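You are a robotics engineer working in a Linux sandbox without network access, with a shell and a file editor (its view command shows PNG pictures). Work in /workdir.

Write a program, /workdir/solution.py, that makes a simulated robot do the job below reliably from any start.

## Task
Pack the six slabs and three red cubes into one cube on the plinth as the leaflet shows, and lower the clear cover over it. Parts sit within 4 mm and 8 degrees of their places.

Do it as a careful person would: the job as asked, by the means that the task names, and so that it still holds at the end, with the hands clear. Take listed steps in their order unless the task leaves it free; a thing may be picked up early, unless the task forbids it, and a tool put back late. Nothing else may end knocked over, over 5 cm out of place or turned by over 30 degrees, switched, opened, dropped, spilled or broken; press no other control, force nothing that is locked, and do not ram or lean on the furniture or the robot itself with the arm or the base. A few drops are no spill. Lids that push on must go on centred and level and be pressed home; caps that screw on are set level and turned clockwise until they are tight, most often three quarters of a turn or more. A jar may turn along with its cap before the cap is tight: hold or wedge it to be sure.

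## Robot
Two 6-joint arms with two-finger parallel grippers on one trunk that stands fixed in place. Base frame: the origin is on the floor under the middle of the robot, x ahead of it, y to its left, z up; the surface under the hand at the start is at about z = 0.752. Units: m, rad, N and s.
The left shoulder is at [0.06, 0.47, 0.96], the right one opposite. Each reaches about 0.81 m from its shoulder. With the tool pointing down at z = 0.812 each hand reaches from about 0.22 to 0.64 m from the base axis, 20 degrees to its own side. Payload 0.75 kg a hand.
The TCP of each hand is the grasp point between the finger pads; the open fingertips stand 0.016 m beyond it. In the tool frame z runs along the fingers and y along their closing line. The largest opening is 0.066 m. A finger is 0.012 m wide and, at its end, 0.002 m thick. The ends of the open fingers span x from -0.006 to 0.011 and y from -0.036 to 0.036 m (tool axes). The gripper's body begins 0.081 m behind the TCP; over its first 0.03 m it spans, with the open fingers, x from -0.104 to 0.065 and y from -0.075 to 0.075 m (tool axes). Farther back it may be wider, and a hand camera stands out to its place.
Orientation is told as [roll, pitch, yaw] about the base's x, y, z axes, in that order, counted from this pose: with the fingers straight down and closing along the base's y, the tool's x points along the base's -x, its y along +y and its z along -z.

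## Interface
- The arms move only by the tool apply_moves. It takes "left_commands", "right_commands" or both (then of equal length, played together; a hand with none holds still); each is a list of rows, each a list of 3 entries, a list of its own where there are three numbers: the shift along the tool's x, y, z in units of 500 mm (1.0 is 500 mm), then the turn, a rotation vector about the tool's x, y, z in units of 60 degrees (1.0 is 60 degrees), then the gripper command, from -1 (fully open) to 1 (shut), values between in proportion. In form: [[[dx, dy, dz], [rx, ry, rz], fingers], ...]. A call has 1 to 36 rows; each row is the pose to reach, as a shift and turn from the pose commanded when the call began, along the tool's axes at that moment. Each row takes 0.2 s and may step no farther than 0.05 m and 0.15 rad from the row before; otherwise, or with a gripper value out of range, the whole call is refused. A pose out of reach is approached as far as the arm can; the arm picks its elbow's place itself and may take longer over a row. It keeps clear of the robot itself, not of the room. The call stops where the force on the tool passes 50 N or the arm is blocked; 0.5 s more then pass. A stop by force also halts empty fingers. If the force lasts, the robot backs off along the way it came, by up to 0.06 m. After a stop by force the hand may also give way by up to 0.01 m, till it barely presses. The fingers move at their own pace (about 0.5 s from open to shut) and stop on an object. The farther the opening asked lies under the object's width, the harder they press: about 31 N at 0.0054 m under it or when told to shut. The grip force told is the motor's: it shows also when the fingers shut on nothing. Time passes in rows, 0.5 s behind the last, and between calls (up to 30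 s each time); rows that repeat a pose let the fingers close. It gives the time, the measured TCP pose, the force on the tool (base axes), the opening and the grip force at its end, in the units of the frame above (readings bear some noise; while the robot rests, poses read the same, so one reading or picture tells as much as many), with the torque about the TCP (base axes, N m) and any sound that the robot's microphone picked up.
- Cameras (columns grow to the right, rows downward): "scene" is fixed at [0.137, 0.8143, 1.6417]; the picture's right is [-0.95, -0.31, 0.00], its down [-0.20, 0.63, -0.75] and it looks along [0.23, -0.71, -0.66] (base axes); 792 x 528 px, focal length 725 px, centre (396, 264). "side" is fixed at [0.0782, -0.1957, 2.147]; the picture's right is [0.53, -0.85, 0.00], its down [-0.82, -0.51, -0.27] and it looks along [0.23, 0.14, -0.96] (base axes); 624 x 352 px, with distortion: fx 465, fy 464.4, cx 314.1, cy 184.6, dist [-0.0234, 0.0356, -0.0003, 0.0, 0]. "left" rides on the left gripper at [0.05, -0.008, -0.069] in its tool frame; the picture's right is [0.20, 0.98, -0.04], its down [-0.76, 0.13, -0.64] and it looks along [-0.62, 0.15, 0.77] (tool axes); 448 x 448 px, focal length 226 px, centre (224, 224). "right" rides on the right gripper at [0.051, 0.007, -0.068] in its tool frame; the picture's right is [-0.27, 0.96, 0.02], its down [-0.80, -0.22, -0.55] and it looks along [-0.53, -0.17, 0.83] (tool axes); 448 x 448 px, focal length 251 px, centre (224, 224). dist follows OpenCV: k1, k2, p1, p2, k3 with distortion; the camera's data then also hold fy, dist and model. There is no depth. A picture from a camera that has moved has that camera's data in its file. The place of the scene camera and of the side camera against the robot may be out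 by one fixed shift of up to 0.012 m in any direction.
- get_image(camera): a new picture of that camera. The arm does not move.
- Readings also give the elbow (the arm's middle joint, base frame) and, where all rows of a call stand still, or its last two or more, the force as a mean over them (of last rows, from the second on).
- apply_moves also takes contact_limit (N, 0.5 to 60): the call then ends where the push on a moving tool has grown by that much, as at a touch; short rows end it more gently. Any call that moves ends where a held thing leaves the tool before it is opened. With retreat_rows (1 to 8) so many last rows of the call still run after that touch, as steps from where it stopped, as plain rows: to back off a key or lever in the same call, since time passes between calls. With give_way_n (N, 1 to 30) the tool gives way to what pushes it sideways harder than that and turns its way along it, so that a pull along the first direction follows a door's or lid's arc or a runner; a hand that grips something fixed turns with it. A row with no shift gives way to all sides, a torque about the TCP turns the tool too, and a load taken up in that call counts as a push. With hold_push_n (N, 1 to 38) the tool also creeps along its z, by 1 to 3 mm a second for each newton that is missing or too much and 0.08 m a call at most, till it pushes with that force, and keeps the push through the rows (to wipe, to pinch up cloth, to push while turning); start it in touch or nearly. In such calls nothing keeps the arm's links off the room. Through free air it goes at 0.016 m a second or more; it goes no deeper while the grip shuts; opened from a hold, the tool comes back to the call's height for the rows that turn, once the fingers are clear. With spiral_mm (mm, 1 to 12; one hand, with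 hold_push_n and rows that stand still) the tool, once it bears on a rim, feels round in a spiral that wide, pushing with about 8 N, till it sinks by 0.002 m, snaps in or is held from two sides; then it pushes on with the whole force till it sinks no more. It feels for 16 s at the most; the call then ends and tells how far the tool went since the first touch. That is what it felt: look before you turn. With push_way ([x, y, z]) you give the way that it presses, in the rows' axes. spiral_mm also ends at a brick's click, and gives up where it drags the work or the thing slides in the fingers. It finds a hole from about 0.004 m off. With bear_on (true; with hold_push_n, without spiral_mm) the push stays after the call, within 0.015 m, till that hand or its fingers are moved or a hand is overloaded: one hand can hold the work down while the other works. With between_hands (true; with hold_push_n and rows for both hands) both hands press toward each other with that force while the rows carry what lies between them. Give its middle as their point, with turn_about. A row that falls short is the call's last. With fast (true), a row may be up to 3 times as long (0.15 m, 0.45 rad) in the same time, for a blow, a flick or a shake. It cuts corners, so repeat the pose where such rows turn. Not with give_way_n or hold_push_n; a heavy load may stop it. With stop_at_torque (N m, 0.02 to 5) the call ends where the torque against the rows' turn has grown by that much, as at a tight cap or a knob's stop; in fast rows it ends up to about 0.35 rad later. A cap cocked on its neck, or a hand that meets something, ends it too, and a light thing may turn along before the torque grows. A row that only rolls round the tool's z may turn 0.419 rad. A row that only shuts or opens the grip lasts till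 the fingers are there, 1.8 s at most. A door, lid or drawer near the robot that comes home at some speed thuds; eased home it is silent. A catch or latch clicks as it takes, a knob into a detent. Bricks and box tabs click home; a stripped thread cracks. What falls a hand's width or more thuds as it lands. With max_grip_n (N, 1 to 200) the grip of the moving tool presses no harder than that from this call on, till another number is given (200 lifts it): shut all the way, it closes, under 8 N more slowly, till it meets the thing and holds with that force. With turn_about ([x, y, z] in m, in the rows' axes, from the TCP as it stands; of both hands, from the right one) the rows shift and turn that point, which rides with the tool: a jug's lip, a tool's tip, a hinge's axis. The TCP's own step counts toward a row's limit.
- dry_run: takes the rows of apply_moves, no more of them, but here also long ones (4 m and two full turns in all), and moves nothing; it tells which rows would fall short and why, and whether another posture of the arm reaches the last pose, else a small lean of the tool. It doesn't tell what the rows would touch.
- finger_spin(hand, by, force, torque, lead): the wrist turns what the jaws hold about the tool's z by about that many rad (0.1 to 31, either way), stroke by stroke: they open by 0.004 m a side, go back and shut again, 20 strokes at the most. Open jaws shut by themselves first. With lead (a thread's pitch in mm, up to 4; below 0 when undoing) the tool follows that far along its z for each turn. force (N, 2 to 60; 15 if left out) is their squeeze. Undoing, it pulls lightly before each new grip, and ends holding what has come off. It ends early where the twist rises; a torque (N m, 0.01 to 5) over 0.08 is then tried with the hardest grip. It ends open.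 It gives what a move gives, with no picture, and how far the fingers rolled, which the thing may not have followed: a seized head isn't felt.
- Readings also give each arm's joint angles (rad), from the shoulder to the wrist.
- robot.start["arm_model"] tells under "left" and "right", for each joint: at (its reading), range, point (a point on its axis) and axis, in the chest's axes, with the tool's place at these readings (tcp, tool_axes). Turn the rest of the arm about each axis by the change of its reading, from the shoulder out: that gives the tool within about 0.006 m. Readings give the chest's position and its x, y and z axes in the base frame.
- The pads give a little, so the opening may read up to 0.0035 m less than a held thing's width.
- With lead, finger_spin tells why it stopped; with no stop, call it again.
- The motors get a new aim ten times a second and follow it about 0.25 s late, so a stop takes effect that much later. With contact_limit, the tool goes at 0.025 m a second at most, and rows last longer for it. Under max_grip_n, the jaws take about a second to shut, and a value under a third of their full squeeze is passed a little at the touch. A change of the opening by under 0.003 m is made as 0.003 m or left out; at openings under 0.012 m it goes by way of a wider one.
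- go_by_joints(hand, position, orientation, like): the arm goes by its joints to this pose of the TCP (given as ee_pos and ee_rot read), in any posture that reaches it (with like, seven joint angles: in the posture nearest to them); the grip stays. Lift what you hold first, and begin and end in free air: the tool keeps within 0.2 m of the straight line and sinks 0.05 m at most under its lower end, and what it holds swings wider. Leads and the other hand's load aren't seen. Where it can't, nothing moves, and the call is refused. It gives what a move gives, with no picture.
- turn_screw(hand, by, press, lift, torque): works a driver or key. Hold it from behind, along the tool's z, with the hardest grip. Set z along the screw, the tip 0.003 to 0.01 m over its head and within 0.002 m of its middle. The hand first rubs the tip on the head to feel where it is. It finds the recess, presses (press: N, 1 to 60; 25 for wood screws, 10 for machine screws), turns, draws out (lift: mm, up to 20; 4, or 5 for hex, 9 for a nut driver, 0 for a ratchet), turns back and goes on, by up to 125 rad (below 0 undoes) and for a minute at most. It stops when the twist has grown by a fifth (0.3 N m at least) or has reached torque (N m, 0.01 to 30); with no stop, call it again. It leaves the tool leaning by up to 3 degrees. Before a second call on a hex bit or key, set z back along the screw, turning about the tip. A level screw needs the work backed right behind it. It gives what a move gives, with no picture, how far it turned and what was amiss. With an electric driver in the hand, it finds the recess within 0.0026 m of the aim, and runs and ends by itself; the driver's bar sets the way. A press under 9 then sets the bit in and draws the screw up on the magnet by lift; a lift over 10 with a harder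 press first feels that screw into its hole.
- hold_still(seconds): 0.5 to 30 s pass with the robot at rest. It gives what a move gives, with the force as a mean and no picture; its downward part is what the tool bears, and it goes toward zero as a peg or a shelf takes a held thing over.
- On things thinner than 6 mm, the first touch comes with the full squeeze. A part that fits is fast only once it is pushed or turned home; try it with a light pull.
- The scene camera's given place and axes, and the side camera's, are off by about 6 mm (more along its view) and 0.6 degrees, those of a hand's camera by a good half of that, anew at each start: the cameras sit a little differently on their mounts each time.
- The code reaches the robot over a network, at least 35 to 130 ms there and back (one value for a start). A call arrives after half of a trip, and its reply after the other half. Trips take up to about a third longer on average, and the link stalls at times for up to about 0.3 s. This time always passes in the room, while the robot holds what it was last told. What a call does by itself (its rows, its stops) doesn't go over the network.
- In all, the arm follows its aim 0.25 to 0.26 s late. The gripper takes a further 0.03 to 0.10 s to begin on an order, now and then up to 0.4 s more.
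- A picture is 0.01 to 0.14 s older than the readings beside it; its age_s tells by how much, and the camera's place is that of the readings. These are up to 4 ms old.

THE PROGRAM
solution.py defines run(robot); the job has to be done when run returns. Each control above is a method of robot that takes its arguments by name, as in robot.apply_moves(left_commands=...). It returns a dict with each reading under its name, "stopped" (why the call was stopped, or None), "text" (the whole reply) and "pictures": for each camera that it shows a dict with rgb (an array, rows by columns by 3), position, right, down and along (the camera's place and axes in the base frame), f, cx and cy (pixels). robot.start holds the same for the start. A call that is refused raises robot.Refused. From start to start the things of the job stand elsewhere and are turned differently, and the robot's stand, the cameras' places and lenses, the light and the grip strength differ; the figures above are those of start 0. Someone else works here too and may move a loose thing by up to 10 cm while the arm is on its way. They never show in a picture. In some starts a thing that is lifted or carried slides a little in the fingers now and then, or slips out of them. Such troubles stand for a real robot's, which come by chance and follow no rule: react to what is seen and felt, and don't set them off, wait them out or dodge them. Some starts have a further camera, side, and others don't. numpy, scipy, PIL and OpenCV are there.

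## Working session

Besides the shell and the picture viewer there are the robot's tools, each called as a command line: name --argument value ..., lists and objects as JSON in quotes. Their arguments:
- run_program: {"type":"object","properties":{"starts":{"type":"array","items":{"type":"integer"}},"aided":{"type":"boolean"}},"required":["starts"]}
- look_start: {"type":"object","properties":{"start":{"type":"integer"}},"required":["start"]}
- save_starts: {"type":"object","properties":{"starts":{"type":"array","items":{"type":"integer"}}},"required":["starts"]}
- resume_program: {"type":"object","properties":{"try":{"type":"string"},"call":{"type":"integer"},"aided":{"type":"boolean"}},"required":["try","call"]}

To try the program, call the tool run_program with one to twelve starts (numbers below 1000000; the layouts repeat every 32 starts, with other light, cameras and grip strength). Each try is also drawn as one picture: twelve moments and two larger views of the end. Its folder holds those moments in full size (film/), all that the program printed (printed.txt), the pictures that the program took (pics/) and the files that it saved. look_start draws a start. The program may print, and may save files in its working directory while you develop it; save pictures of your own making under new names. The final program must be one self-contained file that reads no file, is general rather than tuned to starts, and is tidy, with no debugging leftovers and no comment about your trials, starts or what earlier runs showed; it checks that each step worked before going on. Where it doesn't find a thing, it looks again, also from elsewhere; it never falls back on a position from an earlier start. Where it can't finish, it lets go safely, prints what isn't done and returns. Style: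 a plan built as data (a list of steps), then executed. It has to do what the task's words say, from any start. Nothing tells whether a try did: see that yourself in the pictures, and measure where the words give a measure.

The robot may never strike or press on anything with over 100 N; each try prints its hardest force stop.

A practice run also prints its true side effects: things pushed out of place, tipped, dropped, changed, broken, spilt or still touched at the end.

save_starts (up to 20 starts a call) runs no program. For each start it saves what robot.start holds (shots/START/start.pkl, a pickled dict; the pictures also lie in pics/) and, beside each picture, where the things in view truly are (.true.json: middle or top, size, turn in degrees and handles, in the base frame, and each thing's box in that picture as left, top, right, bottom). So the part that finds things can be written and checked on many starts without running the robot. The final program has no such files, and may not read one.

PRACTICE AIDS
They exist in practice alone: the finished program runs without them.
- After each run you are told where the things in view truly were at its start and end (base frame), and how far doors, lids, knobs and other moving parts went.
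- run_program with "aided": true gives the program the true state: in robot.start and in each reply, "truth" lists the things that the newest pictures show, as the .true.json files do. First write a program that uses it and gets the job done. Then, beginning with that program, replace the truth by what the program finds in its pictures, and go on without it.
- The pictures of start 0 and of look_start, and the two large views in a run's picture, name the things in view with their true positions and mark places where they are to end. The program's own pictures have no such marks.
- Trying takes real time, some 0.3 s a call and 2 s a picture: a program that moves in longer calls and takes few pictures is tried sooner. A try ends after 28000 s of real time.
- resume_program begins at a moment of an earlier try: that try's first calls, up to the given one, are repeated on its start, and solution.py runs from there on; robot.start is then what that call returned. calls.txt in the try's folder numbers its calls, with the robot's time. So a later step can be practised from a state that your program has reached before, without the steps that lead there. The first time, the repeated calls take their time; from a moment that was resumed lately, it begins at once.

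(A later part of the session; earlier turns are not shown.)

```bash
cd /workdir && cat src/e_worker.py
```

```text
# ---------------------------------------------------------------------------------- handling

# "hold" is the tool's pose in the body's frame, "seat" the body's pose where it is to go.
Grip = namedtuple("Grip", "arm body hold width opening seat")
CUBE_TURNS = Rotation.create_group("O").as_matrix().round()
LEANS = np.array([0, 10, -10, 18, -18, 25, -25, 32, -32, 38, -38, 45, -45]) * DEG


def resting(body):
    """A body's pose, set level if it nearly is."""
    place = body.place()
    tilt = np.cross(place[:3, 2], Z)
    return moved(place, turn=tilt) if norm(tilt) < 5 * DEG else place


def holds(body, depth):
    """Ways to take a body from above: the tool's pose in its frame, the width taken, a price."""
    half, scale = body.half(), body.size.value[0]
    for yaw in np.arange(0, 360, 15 if body.kind == "cover" else 90) * DEG:
        along, across, _ = rotation(yaw * Z).T
        if body.kind == "cover":
            spots, width = [body.shape.solids[0].sum(0) * Z * scale], 2 * KNOB_RADIUS * scale
        elif body.kind == "plinth":
            width = (PLINTH_HALF - RECESS_HALF) * scale
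            spots = [half * Z + sign * across * (half[0] - width / 2) for sign in (-1, 1)]
        else:
            spots, width = [half * Z], 2 * abs(across) @ half
        offsets = {"cover": (0,), "plinth": (0, -18, 18)}.get(body.kind, (0, -4, 4))
        for spot, offset, lean in itertools.product(spots, offsets, LEANS):
            axes = rotation(yaw * Z) @ rotation(lean * Y) @ FINGERS_DOWN
            rise = PAD_HALF * (np.cos(lean) + abs(np.sin(lean))) - depth
            pad = axes @ (PAD_MIDDLE, 0, FINGERTIP - PAD_HALF)
            yield pose(spot + offset * MM * along + rise * Z - pad, axes), width, 0.15 * bool(offset)


def pushes(body, height, turn):
    """Ways to push a body, on a side or astride a corner: tool pose, direction, opening, price.

    The fingers lean away so that their tips touch. Only a low body may be met at its upper edge.
    A body is turned only by a push on its side.
    """
    half, spacing = body.half(), 45 if body.kind == "cover" else 90
    for yaw, side, lean in itertools.product(range(0, 360, spacing), (-1, 1), np.arange(-15, 45, 5) * DEG):
        ahead, across, _ = rotation(yaw * DEG * Z).T
        opening = min(2 * abs(across) @ half - 14 * MM, WIDEST - 2 * MM)
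        overhang = np.tan(np.arctan(FLARE[side]) - lean)
        if overhang < -0.04 or height > half[2]:
            astride = yaw % 90 > 0
            gap = max(0, overhang) * (2 * half[2] - height) - opening / 2 * astride
            spot = (height - half[2]) * Z - ahead * (abs(ahead) @ half + gap)
            axes = rotation(yaw * DEG * Z) @ rotation(-lean * Y) @ FINGERS_DOWN * (-side, -side, 1)
            tip = axes @ (PAD_MIDDLE + side * PAD_HALF, 0, FINGERTIP)
            price = 4 * max(0, overhang + 0.09) + (25 * abs(turn) - 1.2) * astride
            yield pose(spot - tip, axes), ahead, opening, price


class Worker:
    """Looks at things, takes them and sets them down."""

    def __init__(self, robot):
        self.robot, self.belief = robot, Belief()
        self.arms = [Arm(robot, self.belief, side) for side in ("left", "right")]
        self.scene = Scene(self.belief)
        self.table = self.scene.table
        self.arm = self.held = self.width = None
        self.failed, self.seen, self.sighted = [], {}, set()

    def floor(self):
        return self.table.place()[2, 3]

    def picture(self):
        return self.robot.get_image(camera=self.arm.side)["pictures"][self.arm.side]

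    def look(self, sought=None):
        """Takes a picture with the working hand and returns the bodies seen in it."""
        self.scene.sought = sought
        picture = self.picture()
        self.arm.follow(camera_pose(picture) @ inverse(self.arm.bracket))
        trace("picture", self, picture)
        self.seen = self.scene.track(View(picture, self.arm))
        self.sighted.update(self.seen)
        trace("looked", self, picture)
        return self.seen

    def use(self, arm):
        """Changes the working hand; the other one waits at its side."""
        if self.arm not in (None, arm):
            self.travel(self.arm.rest)
        self.arm = arm
        if arm:
            arm.settle()

    def travel(self, goal):
        """Goes up, across at a height that clears everything, and down to a pose."""
        arm, start = self.arm, self.arm.tool.place()
        hull = arm.hull(arm.opening)
        if self.held:
            hull = np.vstack([hull, carry(self.held.value, grid(*[np.linspace(-1, 1, 5)] * 3) * self.held.half())])
        ends = [(end, carry(end, hull)[:, 2].min()) for end in (start, goal)]
        for height in self.floor() + np.arange(65, 200, 10) * MM:
            up, over = (arm.drawn_in(moved(end, max(0, height - bottom) * Z)) for end, bottom in ends)
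            way = [arm.linkage.forward(angles + arm.linkage.value)[0]
                   for angles in arm.line(over, arm.solve(up), 15 * MM)]
            if self.scene.clearance(np.vstack([carry(tool, hull) for tool in way]), [self.held]) > 14 * MM:
                break
        arm.move(up, over, goal)

    def look_at(self, point, distance, heading, sought=None):
        """Looks at a point from above, over the fingers. "heading" counts from the arm's own direction."""
        arm = self.arm
        outward = unit((point - arm.shoulder) * (X + Y))
        for farther, lean in itertools.product((0, 0.03, 0.07), np.arange(0, 55, 6) * DEG):
            sight = carry(arm.bracket, unit(np.array([0, -0.5, 1])) * (distance + farther))
            axes = (rotation(np.cross(outward, Z) * lean)
                    @ rotation((np.arctan2(outward[1], outward[0]) + heading * arm.sign) * Z) @ FINGERS_DOWN)
            goal = pose(point - axes @ sight, axes)
            if arm.reaches(goal) and self.scene.clearance(carry(goal, arm.hull(WIDEST))) > 12 * MM:
                self.travel(goal)
                if arm.grip > -1:
                    arm.set_opening(WIDEST)
                return self.look(sought)
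        return []

    def nearer_arm(self, point):
        return min(self.arms, key=lambda arm: norm(point - arm.shoulder) - 0.12 * (arm is self.arm))

    def inspect(self, body, times=2, middle=None):
        """Looks at a body, or at a point near it, from several sides; tells if it was seen so often."""
        distance = 0.145 + norm(body.half()) if middle is None else 0.19
        middle = body.place()[:3, 3] if middle is None else middle
        self.use(self.nearer_arm(middle))
        turned = heading_of(-self.arm.tool.place()[:3, 0]) - heading_of(middle - self.arm.shoulder)
        heading = np.clip((turned * self.arm.sign + np.pi) % (2 * np.pi) - np.pi, -2.4, 2.4)
        for turn in np.array([0, 70, 140, 210]) * DEG:
            times -= body in self.look_at(middle, distance, heading - np.copysign(turn, heading))
            if not times or body.missed > 2:
                break
        return not times

    def search(self, kind):
        """Looks round till all things of a kind were seen from several sides; tells if they were."""
        bodies = [body for body in self.scene.bodies if body.kind == kind]
        outlooks = [(spot, heading) for heading in (40, -50, 120)
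                    for spot in grid((0.3, 0.43, 0.55), np.linspace(-0.34, 0.34, 5), (self.floor(),))]
        for count in range(60):
            for body in bodies:
                if body.known and (body.missed or len(body.seen_from) < 3):
                    self.inspect(body)
                    body.known, body.missed = body.missed < 2 and len(body.seen_from) >= 2, 0
            lost = [body.place()[:3, 3] for body in bodies if not body.known]
            if not lost:
                return True
            last = np.r_[np.clip(lost[0][:2], (0.27, -0.4), (0.58, 0.4)), self.floor()]
            outlooks.sort(key=lambda outlook: norm(outlook[0] - last) + 0.2 * (outlook[1] == 120))
            spot, heading = outlooks.pop(0) if count % 4 > 1 else (last, (20 + 70 * count + 130) % 260 - 130)
            self.use(self.nearer_arm(spot))
            self.look_at(spot, 0.26, heading * DEG, kind)
        return False

    def find_all(self):
        for kind in KIT:
            if kind != "board" and not self.search(kind):
                raise Setback(f"a {kind} thing is not to be found")

    def choose(self, bodies, seats, parent, depth, drop=0):
        """The best grip that takes one of the bodies to one of its seats in a parent frame, or None."""
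        options, floor = [], self.floor()
        for arm, body in itertools.product(self.arms, bodies):
            start = resting(body)
            ends = [(seat, price, parent.place() @ moved(seat, drop * Z)) for seat, price in seats(body)]
            for hold, width, cost in holds(body, depth):
                tool = start @ hold
                if arm.stretch(tool) < 0.98:
                    cost += 15 * max(0, arm.stretch(tool) - 0.94) + 3 * (1 + tool[2, 2]) + self.reluctance(arm, tool)
                    for seat, price, place in ends:
                        end = place @ hold
                        if end[2, 2] < -0.6 and arm.stretch(end) < 0.96:
                            price += cost + 6 * (1 + end[2, 2]) + 25 * max(0, arm.stretch(end) - 0.92)
                            options.append((price, Grip(arm, body, hold, width, None, seat), tool, end))
        least, best = np.inf, None
        for cost, grip, tool, end in sorted(options, key=lambda option: option[0]):
            if cost > least:
                break
            last_room = self.room(grip.arm, end, grip.width + 6 * MM, [grip.body])
            for gap, price in ((7 * MM, 0), (4.5 * MM, 1)) if last_room > 0.5 * MM else ():
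                room = self.room(grip.arm, tool, grip.width + 2 * gap, [grip.body], (0, 0.015, 0.03, 0.06))
                price += cost + 4 * MM / np.clip(room, 1e-6, 6 * MM) - 4 / 6 + 3 * MM / min(last_room, 4 * MM) - 3 / 4
                if room > 0.8 * MM and price < least and grip.arm.reaches(tool) and grip.arm.reaches(end):
                    least, best = price, grip._replace(opening=grip.width + 2 * gap)
                    trace("best", self, best, tool, end, price)
        trace("grip", best)
        return best

    def reluctance(self, arm, tool):
        """The price for changing hands, and for having failed lately at about this pose."""
        failures = sum(norm(twist(tool, other) * (60, 60, 60, 3, 3, 3)) < 1 for other in self.failed)
        return 0.3 * (arm is not self.arm) + 2 * failures

    def room(self, arm, tool, opening, ignored, backs=(0,)):
        """How far a hand at a pose, or drawn back from it, stays from the table and from other bodies."""
        hull = np.vstack([carry(tool, arm.hull(opening)) - back * tool[:3, 2] for back in backs])
        return min(self.scene.clearance(hull, ignored), hull[:, 2].min() - self.floor() - 2 * MM)

    def steer(self, goal, point, tolerance, *groups):
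        """Looks and trims till a point of the tool is at its place or is held up; returns what is left to go.

        Of each group of bodies, one at least has to be seen meanwhile.
        """
        held_up = aside = 0
        for tries_left in range(5, -1, -1):
            if not any(all(seen.keys() & group for group in groups) for seen in (self.look() for _ in range(3))):
                raise Setback("the work is not where it was")
            here = carry(self.arm.tool.place(), point)
            miss = carry(goal(), point) - here
            trace("steer", miss, twist(self.arm.tool.place(), goal())[3:])
            before, aside = aside, norm(miss[:2])
            if aside > 15 * MM:
                raise Setback("the work has moved")
            there = np.hypot(aside, 0.6 * min(miss[2] + 0.5 * MM, 0)) < tolerance and -3.2 * MM < miss[2] < Arm.SAG
            held_up = held_up + 1 if miss[2] < -3.2 * MM or aside > max(2.2 * MM, 0.8 * before) else 0
            if there or miss[2] < -8 * MM or held_up == 3 or not tries_left:
                return miss
            if aside > 8.5 * MM:
                self.arm.move(goal(), step=6 * MM)
            else:
                self.arm.trim(here, miss)

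    def take(self, grip):
        """Comes down on a body, watching it, and shuts the fingers on it."""
        arm, body, tip = grip.arm, grip.body, FINGERTIP * Z
        planned = resting(body) @ grip.hold

        def goal(back):
            tool = resting(body) @ grip.hold
            if body.missed or norm(twist(planned, tool) * (1, 1, 1, 0.05, 0.05, 0.05)) > 15 * MM:
                raise Setback(f"the {body.kind} thing is no longer where it was")
            return tool @ pose(-back * Z)

        self.use(arm)
        self.failed.append(planned)
        self.travel(goal(60 * MM))
        self.look()
        arm.set_opening(grip.opening)
        arm.move(goal(24 * MM), step=12 * MM)
        self.steer(lambda: goal(24 * MM), tip, 2 * MM, [body])
        arm.move(goal(0), step=8 * MM)
        miss = self.steer(lambda: goal(0), tip, 2 * MM)
        if miss[2] < -5 * MM:
            raise Setback("the fingers landed on something")
        body.freedom = body.full_freedom
        if miss[2] < -1 * MM or body.kind in FLAT:
            arm.sink(-miss[2] + 3 * MM * (body.kind in FLAT))
        arm.set_opening(0)
        trace("gripped", grip, arm.opening)
        if not -6 * MM < arm.opening - grip.width < 3 * MM:
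            arm.set_opening(grip.opening)
            raise Setback("the fingers did not get it square")
        self.held, self.width, self.failed = body, arm.opening, []
        body.attach(arm.tool)
        body.loosen(spread(1, 0.7, 2, 2))

    def let_go(self, parent, gap=4 * MM):
        """Opens the fingers a little and draws them out."""
        arm, body = self.arm, self.held
        body.attach(parent)
        self.held = None
        arm.set_opening(arm.opening + 3.5 * MM)
        arm.set_opening(self.width + 2 * gap + 2 * MM)
        body.loosen(body.wander(1))
        arm.move(moved(arm.tool.place(), 30 * MM * Z), step=8 * MM)

    def place(self, seat, parent, way):
        """Leads the held body to a seat by offsets from it, each with a tolerance (mm).

        Fine stretches are made by trimming alone. Tells if it got there without catching on anything.
        """
        arm, body = self.arm, self.held
        riders = [other for other in self.scene.known() if parent in (other, other.parent)]
        groups = () if parent is self.table else ([body], riders)

        def goal(offset):
            return parent.place() @ moved(seat, np.array(offset) * MM) @ inverse(body.value)

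        self.travel(goal(way[0][:3] + 12 * Z))
        self.look()
        for *offset, tolerance in way:
            foot = carry(body.value, -(abs(seat[2, :3]) @ body.half()) * seat[2, :3])
            if tolerance >= 1:
                arm.move(goal(offset), step=7 * MM)
            for other in riders if groups else ():
                other.loosen(other.wander(1 if other is parent and other in self.seen else 0.3))
            if self.steer(lambda: goal(offset), foot, tolerance * MM, *groups)[2] < -3.5 * MM:
                return False
        return True

    def free_seats(self, body, form):
        """Poses on free spots of the table in which a body stands as this shape does, with prices."""
        spots = grid((0.25, 0.28, 0.31, 0.34), np.r_[-0.3:-0.11:0.03, 0.12:0.31:0.03], (0,))
        rooms = self.scene.clearance(carry(self.table.place(), spots)[:, None] + np.outer((0.005, 0.04), Z), [body])
        prices = (0.08 / np.clip(rooms - norm(form.half[:2]), 1e-3, 0.08)) ** 2 + abs(spots[:, 1]) - 3 * spots[:, 0]
        best = [np.where(spots[:, 1] * sign > 0, prices, np.inf).argmin() for sign in (-1, 1)]
        return [(pose(spots[index] + form.half * body.size.value * Z, rotation(yaw * Z) @ turn), prices[index])
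                for index in best for yaw in np.array([0, 45, 90, 135]) * DEG for turn in fitting_turns(body, form)]

    def set_down(self, seat):
        self.place(seat, self.table, [(0, 0, 14, 5), (0, 0, 0, 5)])
        self.arm.sink(3 * MM)
        self.let_go(self.table)

    def set_aside(self, body):
        """Puts a body, the usual way up, on a free spot of the table; tells if there was a way to."""
        form = FORMS[body.kind][0]
        seats = self.free_seats(body, form)
        grip = self.choose([body], lambda _: seats, self.table, 13 * MM)
        if grip:
            self.take(grip)
            self.set_down(grip.seat)
            body.upright(form)
            self.inspect(body)
        return bool(grip)

    def free_hand(self):
        """Sets down what the hand still holds, or notes that it has lost it."""
        def price(option):
            tool = self.table.place() @ option[0] @ inverse(body.value)
            return option[1] + 100 * (not arm.reaches(tool) or self.room(arm, tool, self.width, [body]) < 0)

        arm, body = self.arm, self.held
        arm.set_opening(0)
        body.seen_from = []
        if arm.opening < self.width - 4 * MM:
            body.attach(self.table)
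            self.held = None
        elif carry(body.place(), body.corners())[:, 2].min() < self.floor() + 8 * MM:
            self.let_go(self.table)
        else:
            self.set_down(min(self.free_seats(body, body.shape), key=price)[0])

    def shove(self, body, goal, height, load, slant=45 * DEG):
        """Pushes a body toward a pose with both fingertips, so high up; tells if there was a way to.

        The load is what slides: the body itself or the one that bears it. The way may be off
        the direction in which the fingers bear by "slant" at most.
        """
        start = pose(body.place()[:3, 3], goal[:3, :3])
        shift, turn = (goal - start)[:3, 3] * (X + Y), twist(body.place(), goal)[5]
        riders, options = [load] + self.scene.riders(load), []
        for arm, (hold, ahead, opening, cost) in itertools.product(self.arms, pushes(body, height, turn)):
            aim, behind = unit(shift) @ goal[:3, :3] @ ahead, moved(hold, -10 * MM * ahead)
            ready, touch, end, back = start @ behind, start @ hold, goal @ hold, goal @ behind
            if aim > np.cos(slant) and arm.reaches(ready) and arm.reaches(end):
                room = min(self.room(arm, tool, opening, ignored)
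                           for tool, ignored in ((ready, []), (touch, [body]), (end, riders)))
                if room > 2.5 * MM:
                    cost += 0.01 / min(room, 0.01) + end[2, 2] - 20 * aim + self.reluctance(arm, ready)
                    options.append((cost, arm, opening, ready, end, back))
        if not options:
            return False
        arm, opening, ready, end, back = min(options, key=lambda option: option[0])[1:]
        trace("shove", arm.side, body.kind, shift * 1e3, turn / DEG, height, ready[:3, 2] * 100)
        self.use(arm)
        self.travel(moved(ready, 60 * MM * Z))
        arm.set_opening(opening)
        arm.move(ready, step=10 * MM)
        if norm(self.steer(lambda: ready, FINGERTIP * Z, 2 * MM)) > 5 * MM:
            self.failed.append(ready)
            raise Setback("the hand did not get behind it")
        try:
            arm.move(end, step=2.5 * MM)
        finally:
            pushed = max(0, norm(shift) - (end - arm.tool.place())[:3, 3] @ unit(shift))
            load.correct(np.r_[pushed * unit(shift) @ load.ground()[:3, :3], 0, 0, 0])
            load.loosen(load.wander(1 + pushed / 0.02))
        arm.move(back, step=8 * MM)
        arm.move(moved(back, 30 * MM * Z), step=8 * MM)
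        return True


def fitting_turns(body, form):
    """The quarter turns after which a body fills the same box as an upright one of this shape."""
    turns = [turn for turn in CUBE_TURNS if np.allclose(abs(turn) @ body.shape.half, form.half, atol=MM)]
    return [turn for turn in turns if turn[2, 2] == 1] or turns
```

```bash
cd /workdir && cat src/c_vision.py
```

```text
# ------------------------------------------------------------------------------------ vision

# For each contrast bit, the mix of the logarithms of red, green and blue that shows it.
MIXES = np.float32([(0.2, 0.2, 0.2), (-0.2, -0.2, -0.2), (1, -0.9, 0), (-0.6, 1.1, -0.4),
                    (-0.6, 0.1, 0.6), (0, 0.7, -0.6)])
HALF_SURE = 0.025
DIRECTIONS = 12
CREASE = 0.25
SIGHT = 0.35
SLIP = np.diag([0.7 * MM, 0.1 * MM, 0.7 * MM, 0.2 * DEG, 1.2 * DEG, 0.2 * DEG]) ** 2

# Limits of hue (degrees), saturation and brightness for the upper face of each kind of thing.
COLOURS = {"red": ((-25, 0.25, 0.38), (30, 1, 1)), "green": ((62, 0.12, 0.3), (165, 1, 1)),
           "blue": ((185, 0.15, 0.36), (240, 1, 1)), "cream": ((0, 0, 0.55), (105, 0.56, 1)),
           "plinth": ((-3, 0.27, 0.25), (48, 0.8, 1)), "cover": ((-3, 0.24, 0.38), (48, 0.9, 1)),
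           "board": ((230, 0.04, 0.12), (372, 0.38, 0.8))}
BROWNER = 9  # by so many degrees of hue a wooden cube differs from a red one, at least

# What a new find must reach: the share of its edges in sight, the share of those that the picture
# bears out, the number of such edges, and the share of its upper face that has its colour.
PROOF = {"board": (0.5, 0.8, 8, 0.45), "plinth": (0.75, 0.8, 6, 0.6), "cover": (0.7, 0.8, 6, 0.8),
         "block": (0.8, 0.87, 4, 0.8)}

Samples = namedtuple("Samples", "points normals contrast weight owner edge")
Match = namedtuple("Match", "share found edges")
UNSEEN = Match(0, 0, 0)


def pooled(matches):
    shares, found, edges = np.transpose(matches)
    return Match(shares.max(), np.average(found, weights=shares + 1e-9), edges.sum())


def edge_sight(form, size, eyes):
    """For eyes in a shape's frame and each edge: how surely it shows, its normal, its bevel's shift.

    The normal stands on the plane through the eye and the edge, toward the edge's first face. An
    outline shows surely; a crease between two faces shows only if they are lit differently.
    """
    edges = form.edges
    along = unit(edges.end - edges.start)
    rays = (edges.start + edges.end) / 2 * size - eyes[..., None, :]
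    normals = unit(np.cross(along, rays))
    first, second = (normals * edges.wing).sum(-1), (normals * edges.other).sum(-1)
    outline = first * second > 0
    crease = ((rays * (edges.wing + edges.other)).sum(-1) > 0) & (along[:, 2] == 0)
    shows = np.maximum(outline, CREASE * crease) * (abs(second) * edges.depth > 0.018 * norm(rays, axis=-1))
    outer = np.where((abs(first) < abs(second))[..., None], edges.wing, edges.other)
    offsets = np.where(outline[..., None], outer, (edges.wing + edges.other) / 2)
    return shows, normals * np.sign(first)[..., None], offsets * edges.bevel[:, None]


class View:
    """One picture of a hand camera."""

    def __init__(self, picture, hand):
        self.hand, self.camera = hand, hand.camera
        self.focal, self.centre = picture["f"], np.array([picture["cx"], picture["cy"]]) - 0.5
        self.colours = cv2.GaussianBlur(np.float32(picture["rgb"]), (0, 0), 0.7)
        self.logs = np.log(self.colours + 20)
        self.hsv = cv2.cvtColor(cv2.GaussianBlur(self.colours / 255, (0, 0), 1), cv2.COLOR_RGB2HSV)
        slopes = np.array([[cv2.Sobel(self.logs @ mix, -1, *order) / 8 for order in ((1, 0), (0, 1))]
                           for mix in MIXES])
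        steepness = norm(slopes, axis=1, keepdims=True)
        self.slopes = slopes * steepness / (steepness ** 2 + HALF_SURE ** 2)
        self.maps = {}
        fingers = [carry(hand.tool.place(), finger_points(hand.opening, side, (0, 0.065)))
                   for side in (-1, 1)]
        self.free = 1 - self.paint(fingers, 5)

    def eye(self):
        return self.camera.place()[:3, 3]

    def project(self, points):
        local = carry(inverse(self.camera.place()), points)
        return local[..., :2] * self.focal / np.maximum(local[..., 2:], 0.005) + self.centre

    def land(self, pixels, height):
        """Where the rays through pixels meet a level plane; flat and long rays are left out."""
        rays = np.c_[pixels - self.centre, np.full(len(pixels), self.focal)]
        rays = unit(rays) @ self.camera.place()[:3, :3].T
        drop = self.eye()[2] - height
        rays = rays[-rays[:, 2] > max(0.55, drop / SIGHT)]
        return self.eye() - rays * drop / rays[:, 2:]

    def paint(self, hulls, margin):
        """A mask of the convex hulls of these sets of points."""
        mask = np.zeros(self.logs.shape[:2], np.float32)
        for points in hulls:
            cv2.fillConvexPoly(mask, cv2.convexHull(np.int32(self.project(points).round())), 1)
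        return cv2.dilate(mask, np.ones((2 * margin + 1,) * 2))

    def coloured(self, kind):
        low, high = np.float32(COLOURS[kind])
        return ((self.hsv - low) % 360 < high - low + 0.01).all(2) * self.free

    @staticmethod
    def read(image, pixels):
        """The image's values at an array of places; 0 outside."""
        places = np.float32(pixels).reshape(-1, 2)
        padded = np.resize(places, (len(places) // 1024 + 1, 1024, 2))
        values = cv2.remap(image, padded, None, cv2.INTER_LINEAR).reshape((-1,) + image.shape[2:])
        return values[:len(places)].reshape(pixels.shape[:-1] + image.shape[2:])

    def edge_map(self, contrast, direction, blur):
        """How much each pixel's neighbourhood looks like an edge of this kind."""
        if (contrast, direction) not in self.maps:
            angle = np.float32(2 * np.pi * direction / DIRECTIONS)
            rise = np.max([slope[0] * np.cos(angle) + slope[1] * np.sin(angle)
                           for slope, bit in zip(self.slopes, CONTRAST_BITS) if contrast & bit], 0)
            rise = np.square(np.square(np.maximum(rise, 0)))
            self.maps[contrast, direction] = rise if contrast == DARK else rise * self.free
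        if (contrast, direction, blur) not in self.maps:
            self.maps[contrast, direction, blur] = cv2.GaussianBlur(self.maps[contrast, direction], (0, 0), blur)
        return self.maps[contrast, direction, blur]

    def likeness(self, points, normals, contrast, blur):
        """For each edge, how well the picture agrees with it at each of its points."""
        across = normals @ self.camera.place()[:3, :2]
        turns = np.arctan2(across[:, 1], across[:, 0]) / (2 * np.pi)
        keys = contrast * DIRECTIONS + np.int32(np.round(turns * DIRECTIONS)) % DIRECTIONS
        pixels, scores = self.project(points), np.zeros(points.shape[:2])
        for key in np.unique(keys):
            scores[keys == key] = self.read(self.edge_map(*divmod(key, DIRECTIONS), blur), pixels[keys == key])
        return scores

    def measure(self, samples, reach):
        """For each sample: how many pixels off its edge lies, how sure that is, pixels per metre."""
        camera = self.camera.place()
        across = samples.normals @ camera[:3, :2]
        gain = self.focal / norm(across, axis=1) / carry(inverse(camera), samples.points)[:, 2]
        across = unit(across)[:, None]
        steps = np.arange(-reach - 1, reach + 1.1, 0.5)
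        line = self.project(samples.points)[:, None] + across * steps[:, None]
        along = across[..., ::-1] * (1, -1)
        profile = np.mean([self.read(self.colours, line + along * k) for k in (-1.5, 0, 1.5)], 0)
        rise = np.log((profile[:, 3:-1] + 20) / (profile[:, 1:-3] + 20))
        rise = np.maximum(rise @ MIXES.T * (samples.contrast[:, None, None] & CONTRAST_BITS > 0), 0).max(2)
        steep = norm(profile[:, 2:] - profile[:, :-2], axis=2)
        before, peak, after = steep[:, :-2], steep[:, 1:-1], steep[:, 2:]
        rise = rise * ((peak >= before) & (peak > after) & (peak > 2))
        places = steps[2:-2] + 0.25 * (after - before) / np.maximum(2 * peak - before - after, 1e-3)
        best = np.arange(len(rise)), (rise * np.exp(-(steps[2:-2] / reach) ** 2)).argmax(1)
        sure = rise[best] ** 4 / (rise[best] ** 4 + HALF_SURE ** 4)
        return np.clip(places[best], -reach, reach), sure, gain


class Scene:
    """The things of the job, as the hand cameras have seen them."""

    def __init__(self, belief):
        self.belief, self.random = belief, np.random.default_rng(0)
        self.sought = None
        self.table = Frame(belief, None, pose(TABLE_GUESS * Z), spread(0, 8, 0, 0))
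        self.size = Value(belief, np.ones(3), np.full((3, 3), 0.04 ** 2))
        board_size = Value(belief, np.ones(3), np.diag([0.05, 0.05, 0]) ** 2)
        self.bodies = [Body(kind, self.table, FORMS[kind][0], board_size if kind == "board" else self.size)
                       for kind, count in KIT.items() for _ in range(count)]
        self.plinth, self.cover = (body for body in self.bodies if body.kind in ("plinth", "cover"))

    def known(self, *kinds):
        return [body for body in self.bodies if body.known and (body.kind in kinds or not kinds)]

    def riders(self, carrier):
        return [body for body in self.known() if body.parent is carrier]

    def sample(self, view, bodies):
        """Points on the edges of these bodies that nothing hides, and each body's share in sight."""
        eye, parts = view.eye(), []
        for owner, body in enumerate(bodies):
            place, size, edges = body.place(), body.size.value, body.shape.edges
            shows, normals, offsets = edge_sight(body.shape, size, carry(inverse(place), eye))
            starts, ends = (carry(place, points * size + offsets) for points in edges[:2])
            lengths = norm(unit(starts - eye) - unit(ends - eye), axis=1) * view.focal
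            counts = np.minimum(np.int32(lengths / 4), 30) * (shows > 0)
            edge = np.repeat(np.arange(len(counts)), counts)
            part = (np.arange(len(edge)) - (np.cumsum(counts) - counts)[edge] + 1) / (counts[edge] + 1)
            weight = shows[edge] if body.parent is view.hand.tool and body.kind in HUES else np.ones(len(edge))
            parts.append(Samples(starts[edge] + (ends - starts)[edge] * part[:, None],
                                 normals[edge] @ place[:3, :3].T, edges.contrast[edge] | DARK * (weight < 1),
                                 weight, np.full(len(edge), owner), 100 * owner + edge))
        points, _, contrast, _, owner, _ = columns = list(map(np.concatenate, zip(*parts)))
        pixels = view.project(points)
        shown = (abs(pixels - view.centre) < view.centre - 6).all(1)
        shown &= (contrast == DARK) | (view.read(view.free, pixels) > 0.99) & ~self.hidden(eye, points, bodies, owner)
        total = np.maximum(np.bincount(owner, minlength=len(bodies)), 1)
        return (Samples(*(column[shown] for column in columns)),
                np.bincount(owner[shown], minlength=len(bodies)) / total)

    def hidden(self, eye, points, bodies, owner):
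        """Which of the points lie behind their own body's main solid, or behind or just past another body."""
        hidden, lengths = np.zeros(len(points), bool), norm(points - eye, axis=1)
        for index, body in enumerate(bodies + [other for other in self.known() if other not in bodies]):
            inward, own = inverse(body.place()), owner == index
            origin, rays = carry(inward, eye), (points - eye) @ inward[:3, :3].T + 1e-12
            growth, last = np.where(own, -0.8, 1)[:, None] * MM, 1 - np.where(own, 1.5, 7) * MM / lengths
            for rank, (middle, half) in enumerate(body.shape.solids * body.size.value):
                near, far = ((middle - origin + sign * np.sign(rays) * (half + growth)) / rays for sign in (-1, 1))
                hidden |= (near.max(1) < np.minimum(far.min(1), last)) & (far.min(1) > 0) & (~own | (rank == 0))
        return hidden

    def leverage(self, view, bodies, samples):
        """How each sample moves against the camera with each entry of the filter's state."""
        slopes, camera = np.zeros(samples.points.shape + (len(self.belief.cov),)), view.camera.motion()
        for owner, body in enumerate(bodies):
            own, place, motion = samples.owner == owner, body.place(), body.motion() - camera
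            points = samples.points[own]
            growth = place[:3, :3] * (carry(inverse(place), points) / body.size.value)[:, None]
            slopes[own] = (motion[:3] + np.cross(points[:, None], np.eye(3)) @ motion[3:]
                           + growth @ body.size.rows())
        return slopes

    def align(self, view, bodies, cov):
        """Moves the belief, within a covariance, to where the bodies' edges suit the picture best.

        Random trials are drawn along the directions that show most, then narrowed to the best.
        """
        change, (variances, axes) = np.zeros(len(cov)), np.linalg.eigh(cov)
        basis = axes * np.sqrt(np.maximum(variances, 0))
        for _ in range(9):
            samples = self.sample(view, bodies)[0]
            samples = Samples(*(column[::len(column) // 300 + 1] for column in samples))
            if len(samples.points) < 10:
                break
            slopes = self.leverage(view, bodies, samples)
            gain = view.focal / norm(samples.points - view.eye(), axis=1) / np.sqrt(len(slopes))
            _, sizes, modes = np.linalg.svd(np.einsum("n,ni,nij->nj", gain, samples.normals, slopes) @ basis, False)
            if norm(sizes) < 0.8:
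                break
            basis = basis @ modes[:9].T
            trials = self.random.standard_normal((9, 700))
            points = samples.points[:, None] + (slopes @ basis @ trials).transpose(0, 2, 1)
            blur = 6 if norm(sizes) > 7 else 3 if norm(sizes) > 2.5 else 1.2
            scores = samples.weight @ view.likeness(points, samples.normals, samples.contrast, blur)
            best = trials[:, np.argsort(-scores)[:25]]
            self.belief.correct(basis @ best.mean(1))
            change += basis @ best.mean(1)
            basis = basis @ np.linalg.cholesky(np.cov(best) + 0.1 * np.eye(9))
        return change

    def match(self, view, bodies, cov=None):
        """Fits the belief to the bodies' edges in a view and tells how well each was found."""
        before = self.belief.state()
        change = self.align(view, bodies, before[1] if cov is None else cov)
        for reach in (5, 4, 3, 2.5, 2.5):
            samples, shares = self.sample(view, bodies)
            if len(samples.points) < 8:
                self.belief.restore(before)
                return [UNSEEN] * len(bodies)
            misses, sure, gain = view.measure(samples, reach)
            rows = np.einsum("n,ni,nij->nj", gain, samples.normals, self.leverage(view, bodies, samples))
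            left, variances = misses, 0.4 + 0.1 * np.bincount(samples.edge)[samples.edge]
            for _ in range(3):
                weights = sure / (1 + (2.5 * left / reach) ** 2) ** 2 / variances
                target, after = self.belief.solve(rows, misses + rows @ change, weights)
                left = misses - rows @ (target - change)
            self.belief.correct(target - change)
            change = target
        self.belief.cov = after
        hits, matches = sure * (abs(left) < 1.5), [UNSEEN] * len(bodies)
        for owner, share in enumerate(shares):
            own = samples.owner == owner
            if own.sum() >= 8:
                edges = sum(hits[samples.edge == edge].mean() > 0.5 for edge in set(samples.edge[own]))
                matches[owner] = Match(share, np.average(hits[own], weights=samples.weight[own]), edges)
        return matches

    @staticmethod
    def top_pixels(view, body, places, count):
        """For each pose of a body, a grid of pixels on its upper face; for the cover, on its knob."""
        middle, half = body.shape.solids[0] * (0.7, 0.7, 1) if body.kind == "cover" else (0, body.shape.half)
        probes = (grid(*[np.linspace(-0.65, 0.65, count)] * 2, (1,)) * half + middle) * body.size.value
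        return view.project(probes @ places[:, :3, :3].transpose(0, 2, 1) + places[:, None, :3, 3])

    def plausible(self, view, body):
        """Whether a body's upper face has its colour, and a block's is plain and borne by something."""
        pixels, = self.top_pixels(view, body, body.place()[None], 9)
        lowest = carry(body.place(), body.corners())[:, 2].min() - self.table.place()[2, 3]
        trace("plausible", body, view.read(view.coloured(body.kind), pixels).mean(), np.ptp(view.read(view.logs, pixels), axis=0).max(), lowest)
        return (view.read(view.coloured(body.kind), pixels).mean() >= PROOF.get(body.kind, PROOF["block"])[3]
                and (body.kind not in HUES or np.ptp(view.read(view.logs, pixels), axis=0).max() < 0.42)
                and (-8 * MM < lowest < 24 * MM or self.over_plinth(body.place()[:2, 3]))
                and (body.kind != "red" or self.hue(view, body) < self.reddest(view.hand) + BROWNER))

    def hue(self, view, body):
        pixels, = self.top_pixels(view, body, body.place()[None], 5)
        return np.median((view.read(view.hsv, pixels.round())[:, 0] + 180) % 360 - 180)

    def reddest(self, hand):
        """The least hue that one of the red cubes has for this hand's camera."""
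        return min((np.median(body.hues[hand]) for body in self.known("red") if hand in body.hues), default=np.inf)

    def weed_out(self, view, seen):
        """Forgets a cube that was taken for red but is browner than the others."""
        cubes = [body for body, match in seen.items()
                 if body.kind == "red" and body.parent is self.table and match.share > 0.9]
        for body in cubes:
            body.hues.setdefault(view.hand, []).append(self.hue(view, body))
        for body in cubes:
            body.known = np.median(body.hues[view.hand]) < self.reddest(view.hand) + BROWNER
            trace("weed", body)

    def over_plinth(self, spots):
        return self.plinth.known & (norm(spots - self.plinth.place()[:2, 3], axis=-1) < 0.08)

    def guesses(self, view, body):
        """Likely shapes and poses of a body in a view, from its colour and its edges.

        A body that is sought may lie on another face, or higher up on the plinth.
        """
        taken = view.paint([carry(other.place(), other.corners()) for other in self.known()
                            if other.kind == body.kind or other.kind in HUES], 0)
        mask = cv2.erode(view.coloured(body.kind) * (1 - taken), np.ones((5, 5)))
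        pixels, size, found = np.argwhere(mask[::2, ::2])[:, ::-1] * 2.0, body.size.value, []
        levels = [0] if body.kind in FLAT else np.array([9, 23, 45, 68]) * MM
        stances = list(itertools.product(FORMS[body.kind], levels))
        for body.shape, level in stances if body.kind == self.sought else stances[:1]:
            middle = self.table.place()[2, 3] + level + body.half()[2]
            spots = view.land(pixels, middle + body.shape.solids.sum(1)[:, 2].max() * size[2])[:, :2]
            within = ((spots > WORK_AREA[0]) & (spots < WORK_AREA[1])).all(1)
            spots = spots[within & (self.over_plinth(spots) | (level == levels[0]))]
            if len(spots):
                found += self.best_poses(view, body, spots, middle)
        found = [guess[1:] for guess in sorted(found, key=lambda guess: -guess[0]) if guess[0] > 0]
        return found[:14 if body.kind == self.sought else 6]

    def best_poses(self, view, body, spots, height):
        """The few level poses near these spots that suit a view best: score, shape and pose."""
        form, size = body.shape, body.size.value
        step, span = 2.5 * MM + form.half.max() / 30, (90 if form.half[0] == form.half[1] else 180) * DEG
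        spots = np.unique(np.round(spots / step), axis=0) * step
        yaws = heading_of(body.place()[:3, 0]) + np.arange(-span / 2, span / 2, 1.2 * step / form.half.max())
        places = np.tile([pose(height * Z, rotation(yaw * Z)) for yaw in yaws], (len(spots), 1, 1))
        places[:, :2, 3] = np.repeat(spots, len(yaws), 0)
        fills = view.read(view.coloured(body.kind), self.top_pixels(view, body, places, 4)).mean(1)
        keep = np.argsort(-fills)[:8000]
        places, fills, turns = places[keep], fills[keep], yaws[keep % len(yaws)]
        middles, back = places[:, :3, 3], places[:, :3, :3].transpose(0, 2, 1)
        shows, normals, _ = edge_sight(form, size, (back @ (view.eye() - middles)[..., None])[..., 0])
        index, edge = np.nonzero(shows)
        points = np.linspace(form.edges.start, form.edges.end, 9, axis=1)[:, 1::2] * size
        likeness = view.likeness(points[edge] @ back[index] + middles[index, None], (normals @ back)[index, edge],
                                 form.edges.contrast[edge], 6 if body.kind == "board" else 3)
        scores = np.bincount(index, likeness.sum(1)) * fills
        for _ in range(5):
            best = scores.argmax()
            yield scores[best], form, places[best]
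            near = norm(middles - middles[best], axis=1) < 0.5 * form.half.max()
            scores[near & (np.cos((turns - turns[best]) * 2 * np.pi / span) > 0.5)] = 0

    def find(self, view, body):
        """Looks for a body whose place is not known. Of a mere glimpse, the place is kept as a hint."""
        body.attach(self.table)
        body.freedom, flat = body.full_freedom, body.kind in FLAT
        before, hint, results = self.belief.state(), body.value, []
        anywhere = spread(100, 0.6, 0.1, 60) if flat else spread(100, 6, 6, 60)
        near = spread(5, 0.1, 0.1, 3) if flat else spread(2, 3, 6, 6)
        for body.shape, place in self.guesses(view, body):
            body.reset(inverse(self.table.place()) @ place, anywhere)
            match, = self.match(view, [body], body.widened(near) + body.size.widened(body.size.cov()))
            trace("find", view, body, match)
            if np.all(np.array(match) >= PROOF.get(body.kind, PROOF["block"])[:3]):
                if self.plausible(view, body):
                    results.append((match, body.shape, self.belief.state()))
            elif match.found > 0.95 and match.share > 0.4:
                hint = pose(body.value[:3, 3], hint[:3, :3])
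            self.belief.restore(before)
        if not results:
            body.value = hint
            return None
        match, body.shape, state = max(results, key=lambda result: result[0].found + 0.3 * result[0].share)
        self.belief.restore(state)
        body.known, body.seen_from, body.missed, body.hues = True, [], 0, {}
        return match

    def track(self, view):
        """Follows all known bodies in a view, looks for the others, and returns those seen."""
        for body in self.known():
            body.loosen(SLIP if body.parent is view.hand.tool else body.wander(0.1))
        before, seen = self.belief.state(), dict.fromkeys(self.known())
        while seen:
            matches = self.match(view, list(seen))
            trace("track", view, seen, matches)
            seen = {body: match for body, match in zip(seen, matches) if match.found > 0.55}
            if len(seen) == sum(match.share > 0 for match in matches):
                break
            self.belief.restore(before)
        for body in sorted(self.known(), key=lambda body: (body.parent is not view.hand.tool, -body.half()[0])):
            if match := self.regain(view, body, seen):
                seen[body] = match
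        for kind in KIT:
            for body in self.bodies:
                if body.kind == kind and not body.known:
                    if not (match := self.find(view, body)):
                        break
                    seen[body] = match
        for body, match in seen.items():
            if match.share > 0.4 and match.found > 0.72:
                body.missed = 0
                if all(norm(eye - view.eye()) > 0.025 for eye in body.seen_from):
                    body.seen_from.append(view.eye())
        self.weed_out(view, seen)
        return seen

    def regain(self, view, body, seen):
        """Looks round about for a body, with all that it bears, if too little of it was found.

        A held body is looked for farther down, where it would be had it slid in the fingers.
        """
        tool, sight = view.hand.tool, view.eye() - body.place()[:3, 3]
        held, group = body.parent is tool, [body] + self.riders(body)
        if body.parent is self.plinth and (self.riders(tool) or not self.plinth.known or self.plinth.missed
                                           or self.cover.parent is self.plinth and body is not self.cover):
            return None
        shares = self.sample(view, group)[1]
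        first = pooled([seen.get(other, UNSEEN)._replace(share=share) for other, share in zip(group, shares)])
        in_sight = first.share >= 0.3 and norm(sight) < SIGHT and unit(sight)[2] > 0.55
        if first.found > (0.9 if held else 0.75) or not (held or in_sight):
            return None
        before, results = self.belief.state(), []
        slides = [(slide, 2) for slide in (3, 6, 9, 12) if held]
        for slide, amount in [(0, 3), (0, 7)] + slides + [(0, 25)] * 4 * (len(group) > 1 and not first.found):
            body.correct(np.r_[-slide * MM * tool.place()[2, :3], 0, 0, 0])
            body.loosen(amount ** 2 * SLIP if held else body.wander(amount))
            match = pooled(self.match(view, group))
            if match.found > max(0.72, first.found + 0.08) and match.edges >= 3 - held + 6 * (amount > 7):
                results.append((match.found - 0.012 * min(amount, 10) - 0.002 * slide, match, self.belief.state()))
            self.belief.restore(before)
        if not results:
            body.missed += not first.found and first.share > 0.6
            trace("again", view, body, first, first.found)
            return None
        _, match, state = max(results, key=lambda result: result[0])
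        trace("again", view, body, match, first.found)
        self.belief.restore(state)
        return match

    def clearance(self, points, ignore=()):
        """How far points are from the nearest known body; the least over the last axis."""
        least = box_distance(points - ROBOT_PLATE[0], ROBOT_PLATE[1])
        for body in self.known():
            if body not in ignore:
                local = carry(inverse(body.place()), points)
                for middle, half in body.shape.solids * body.size.value:
                    least = np.minimum(least, box_distance(local - middle, half))
                if body.kind == "cover":
                    least = np.minimum(least, box_distance(local, body.half()))
        return least.min(-1)
```

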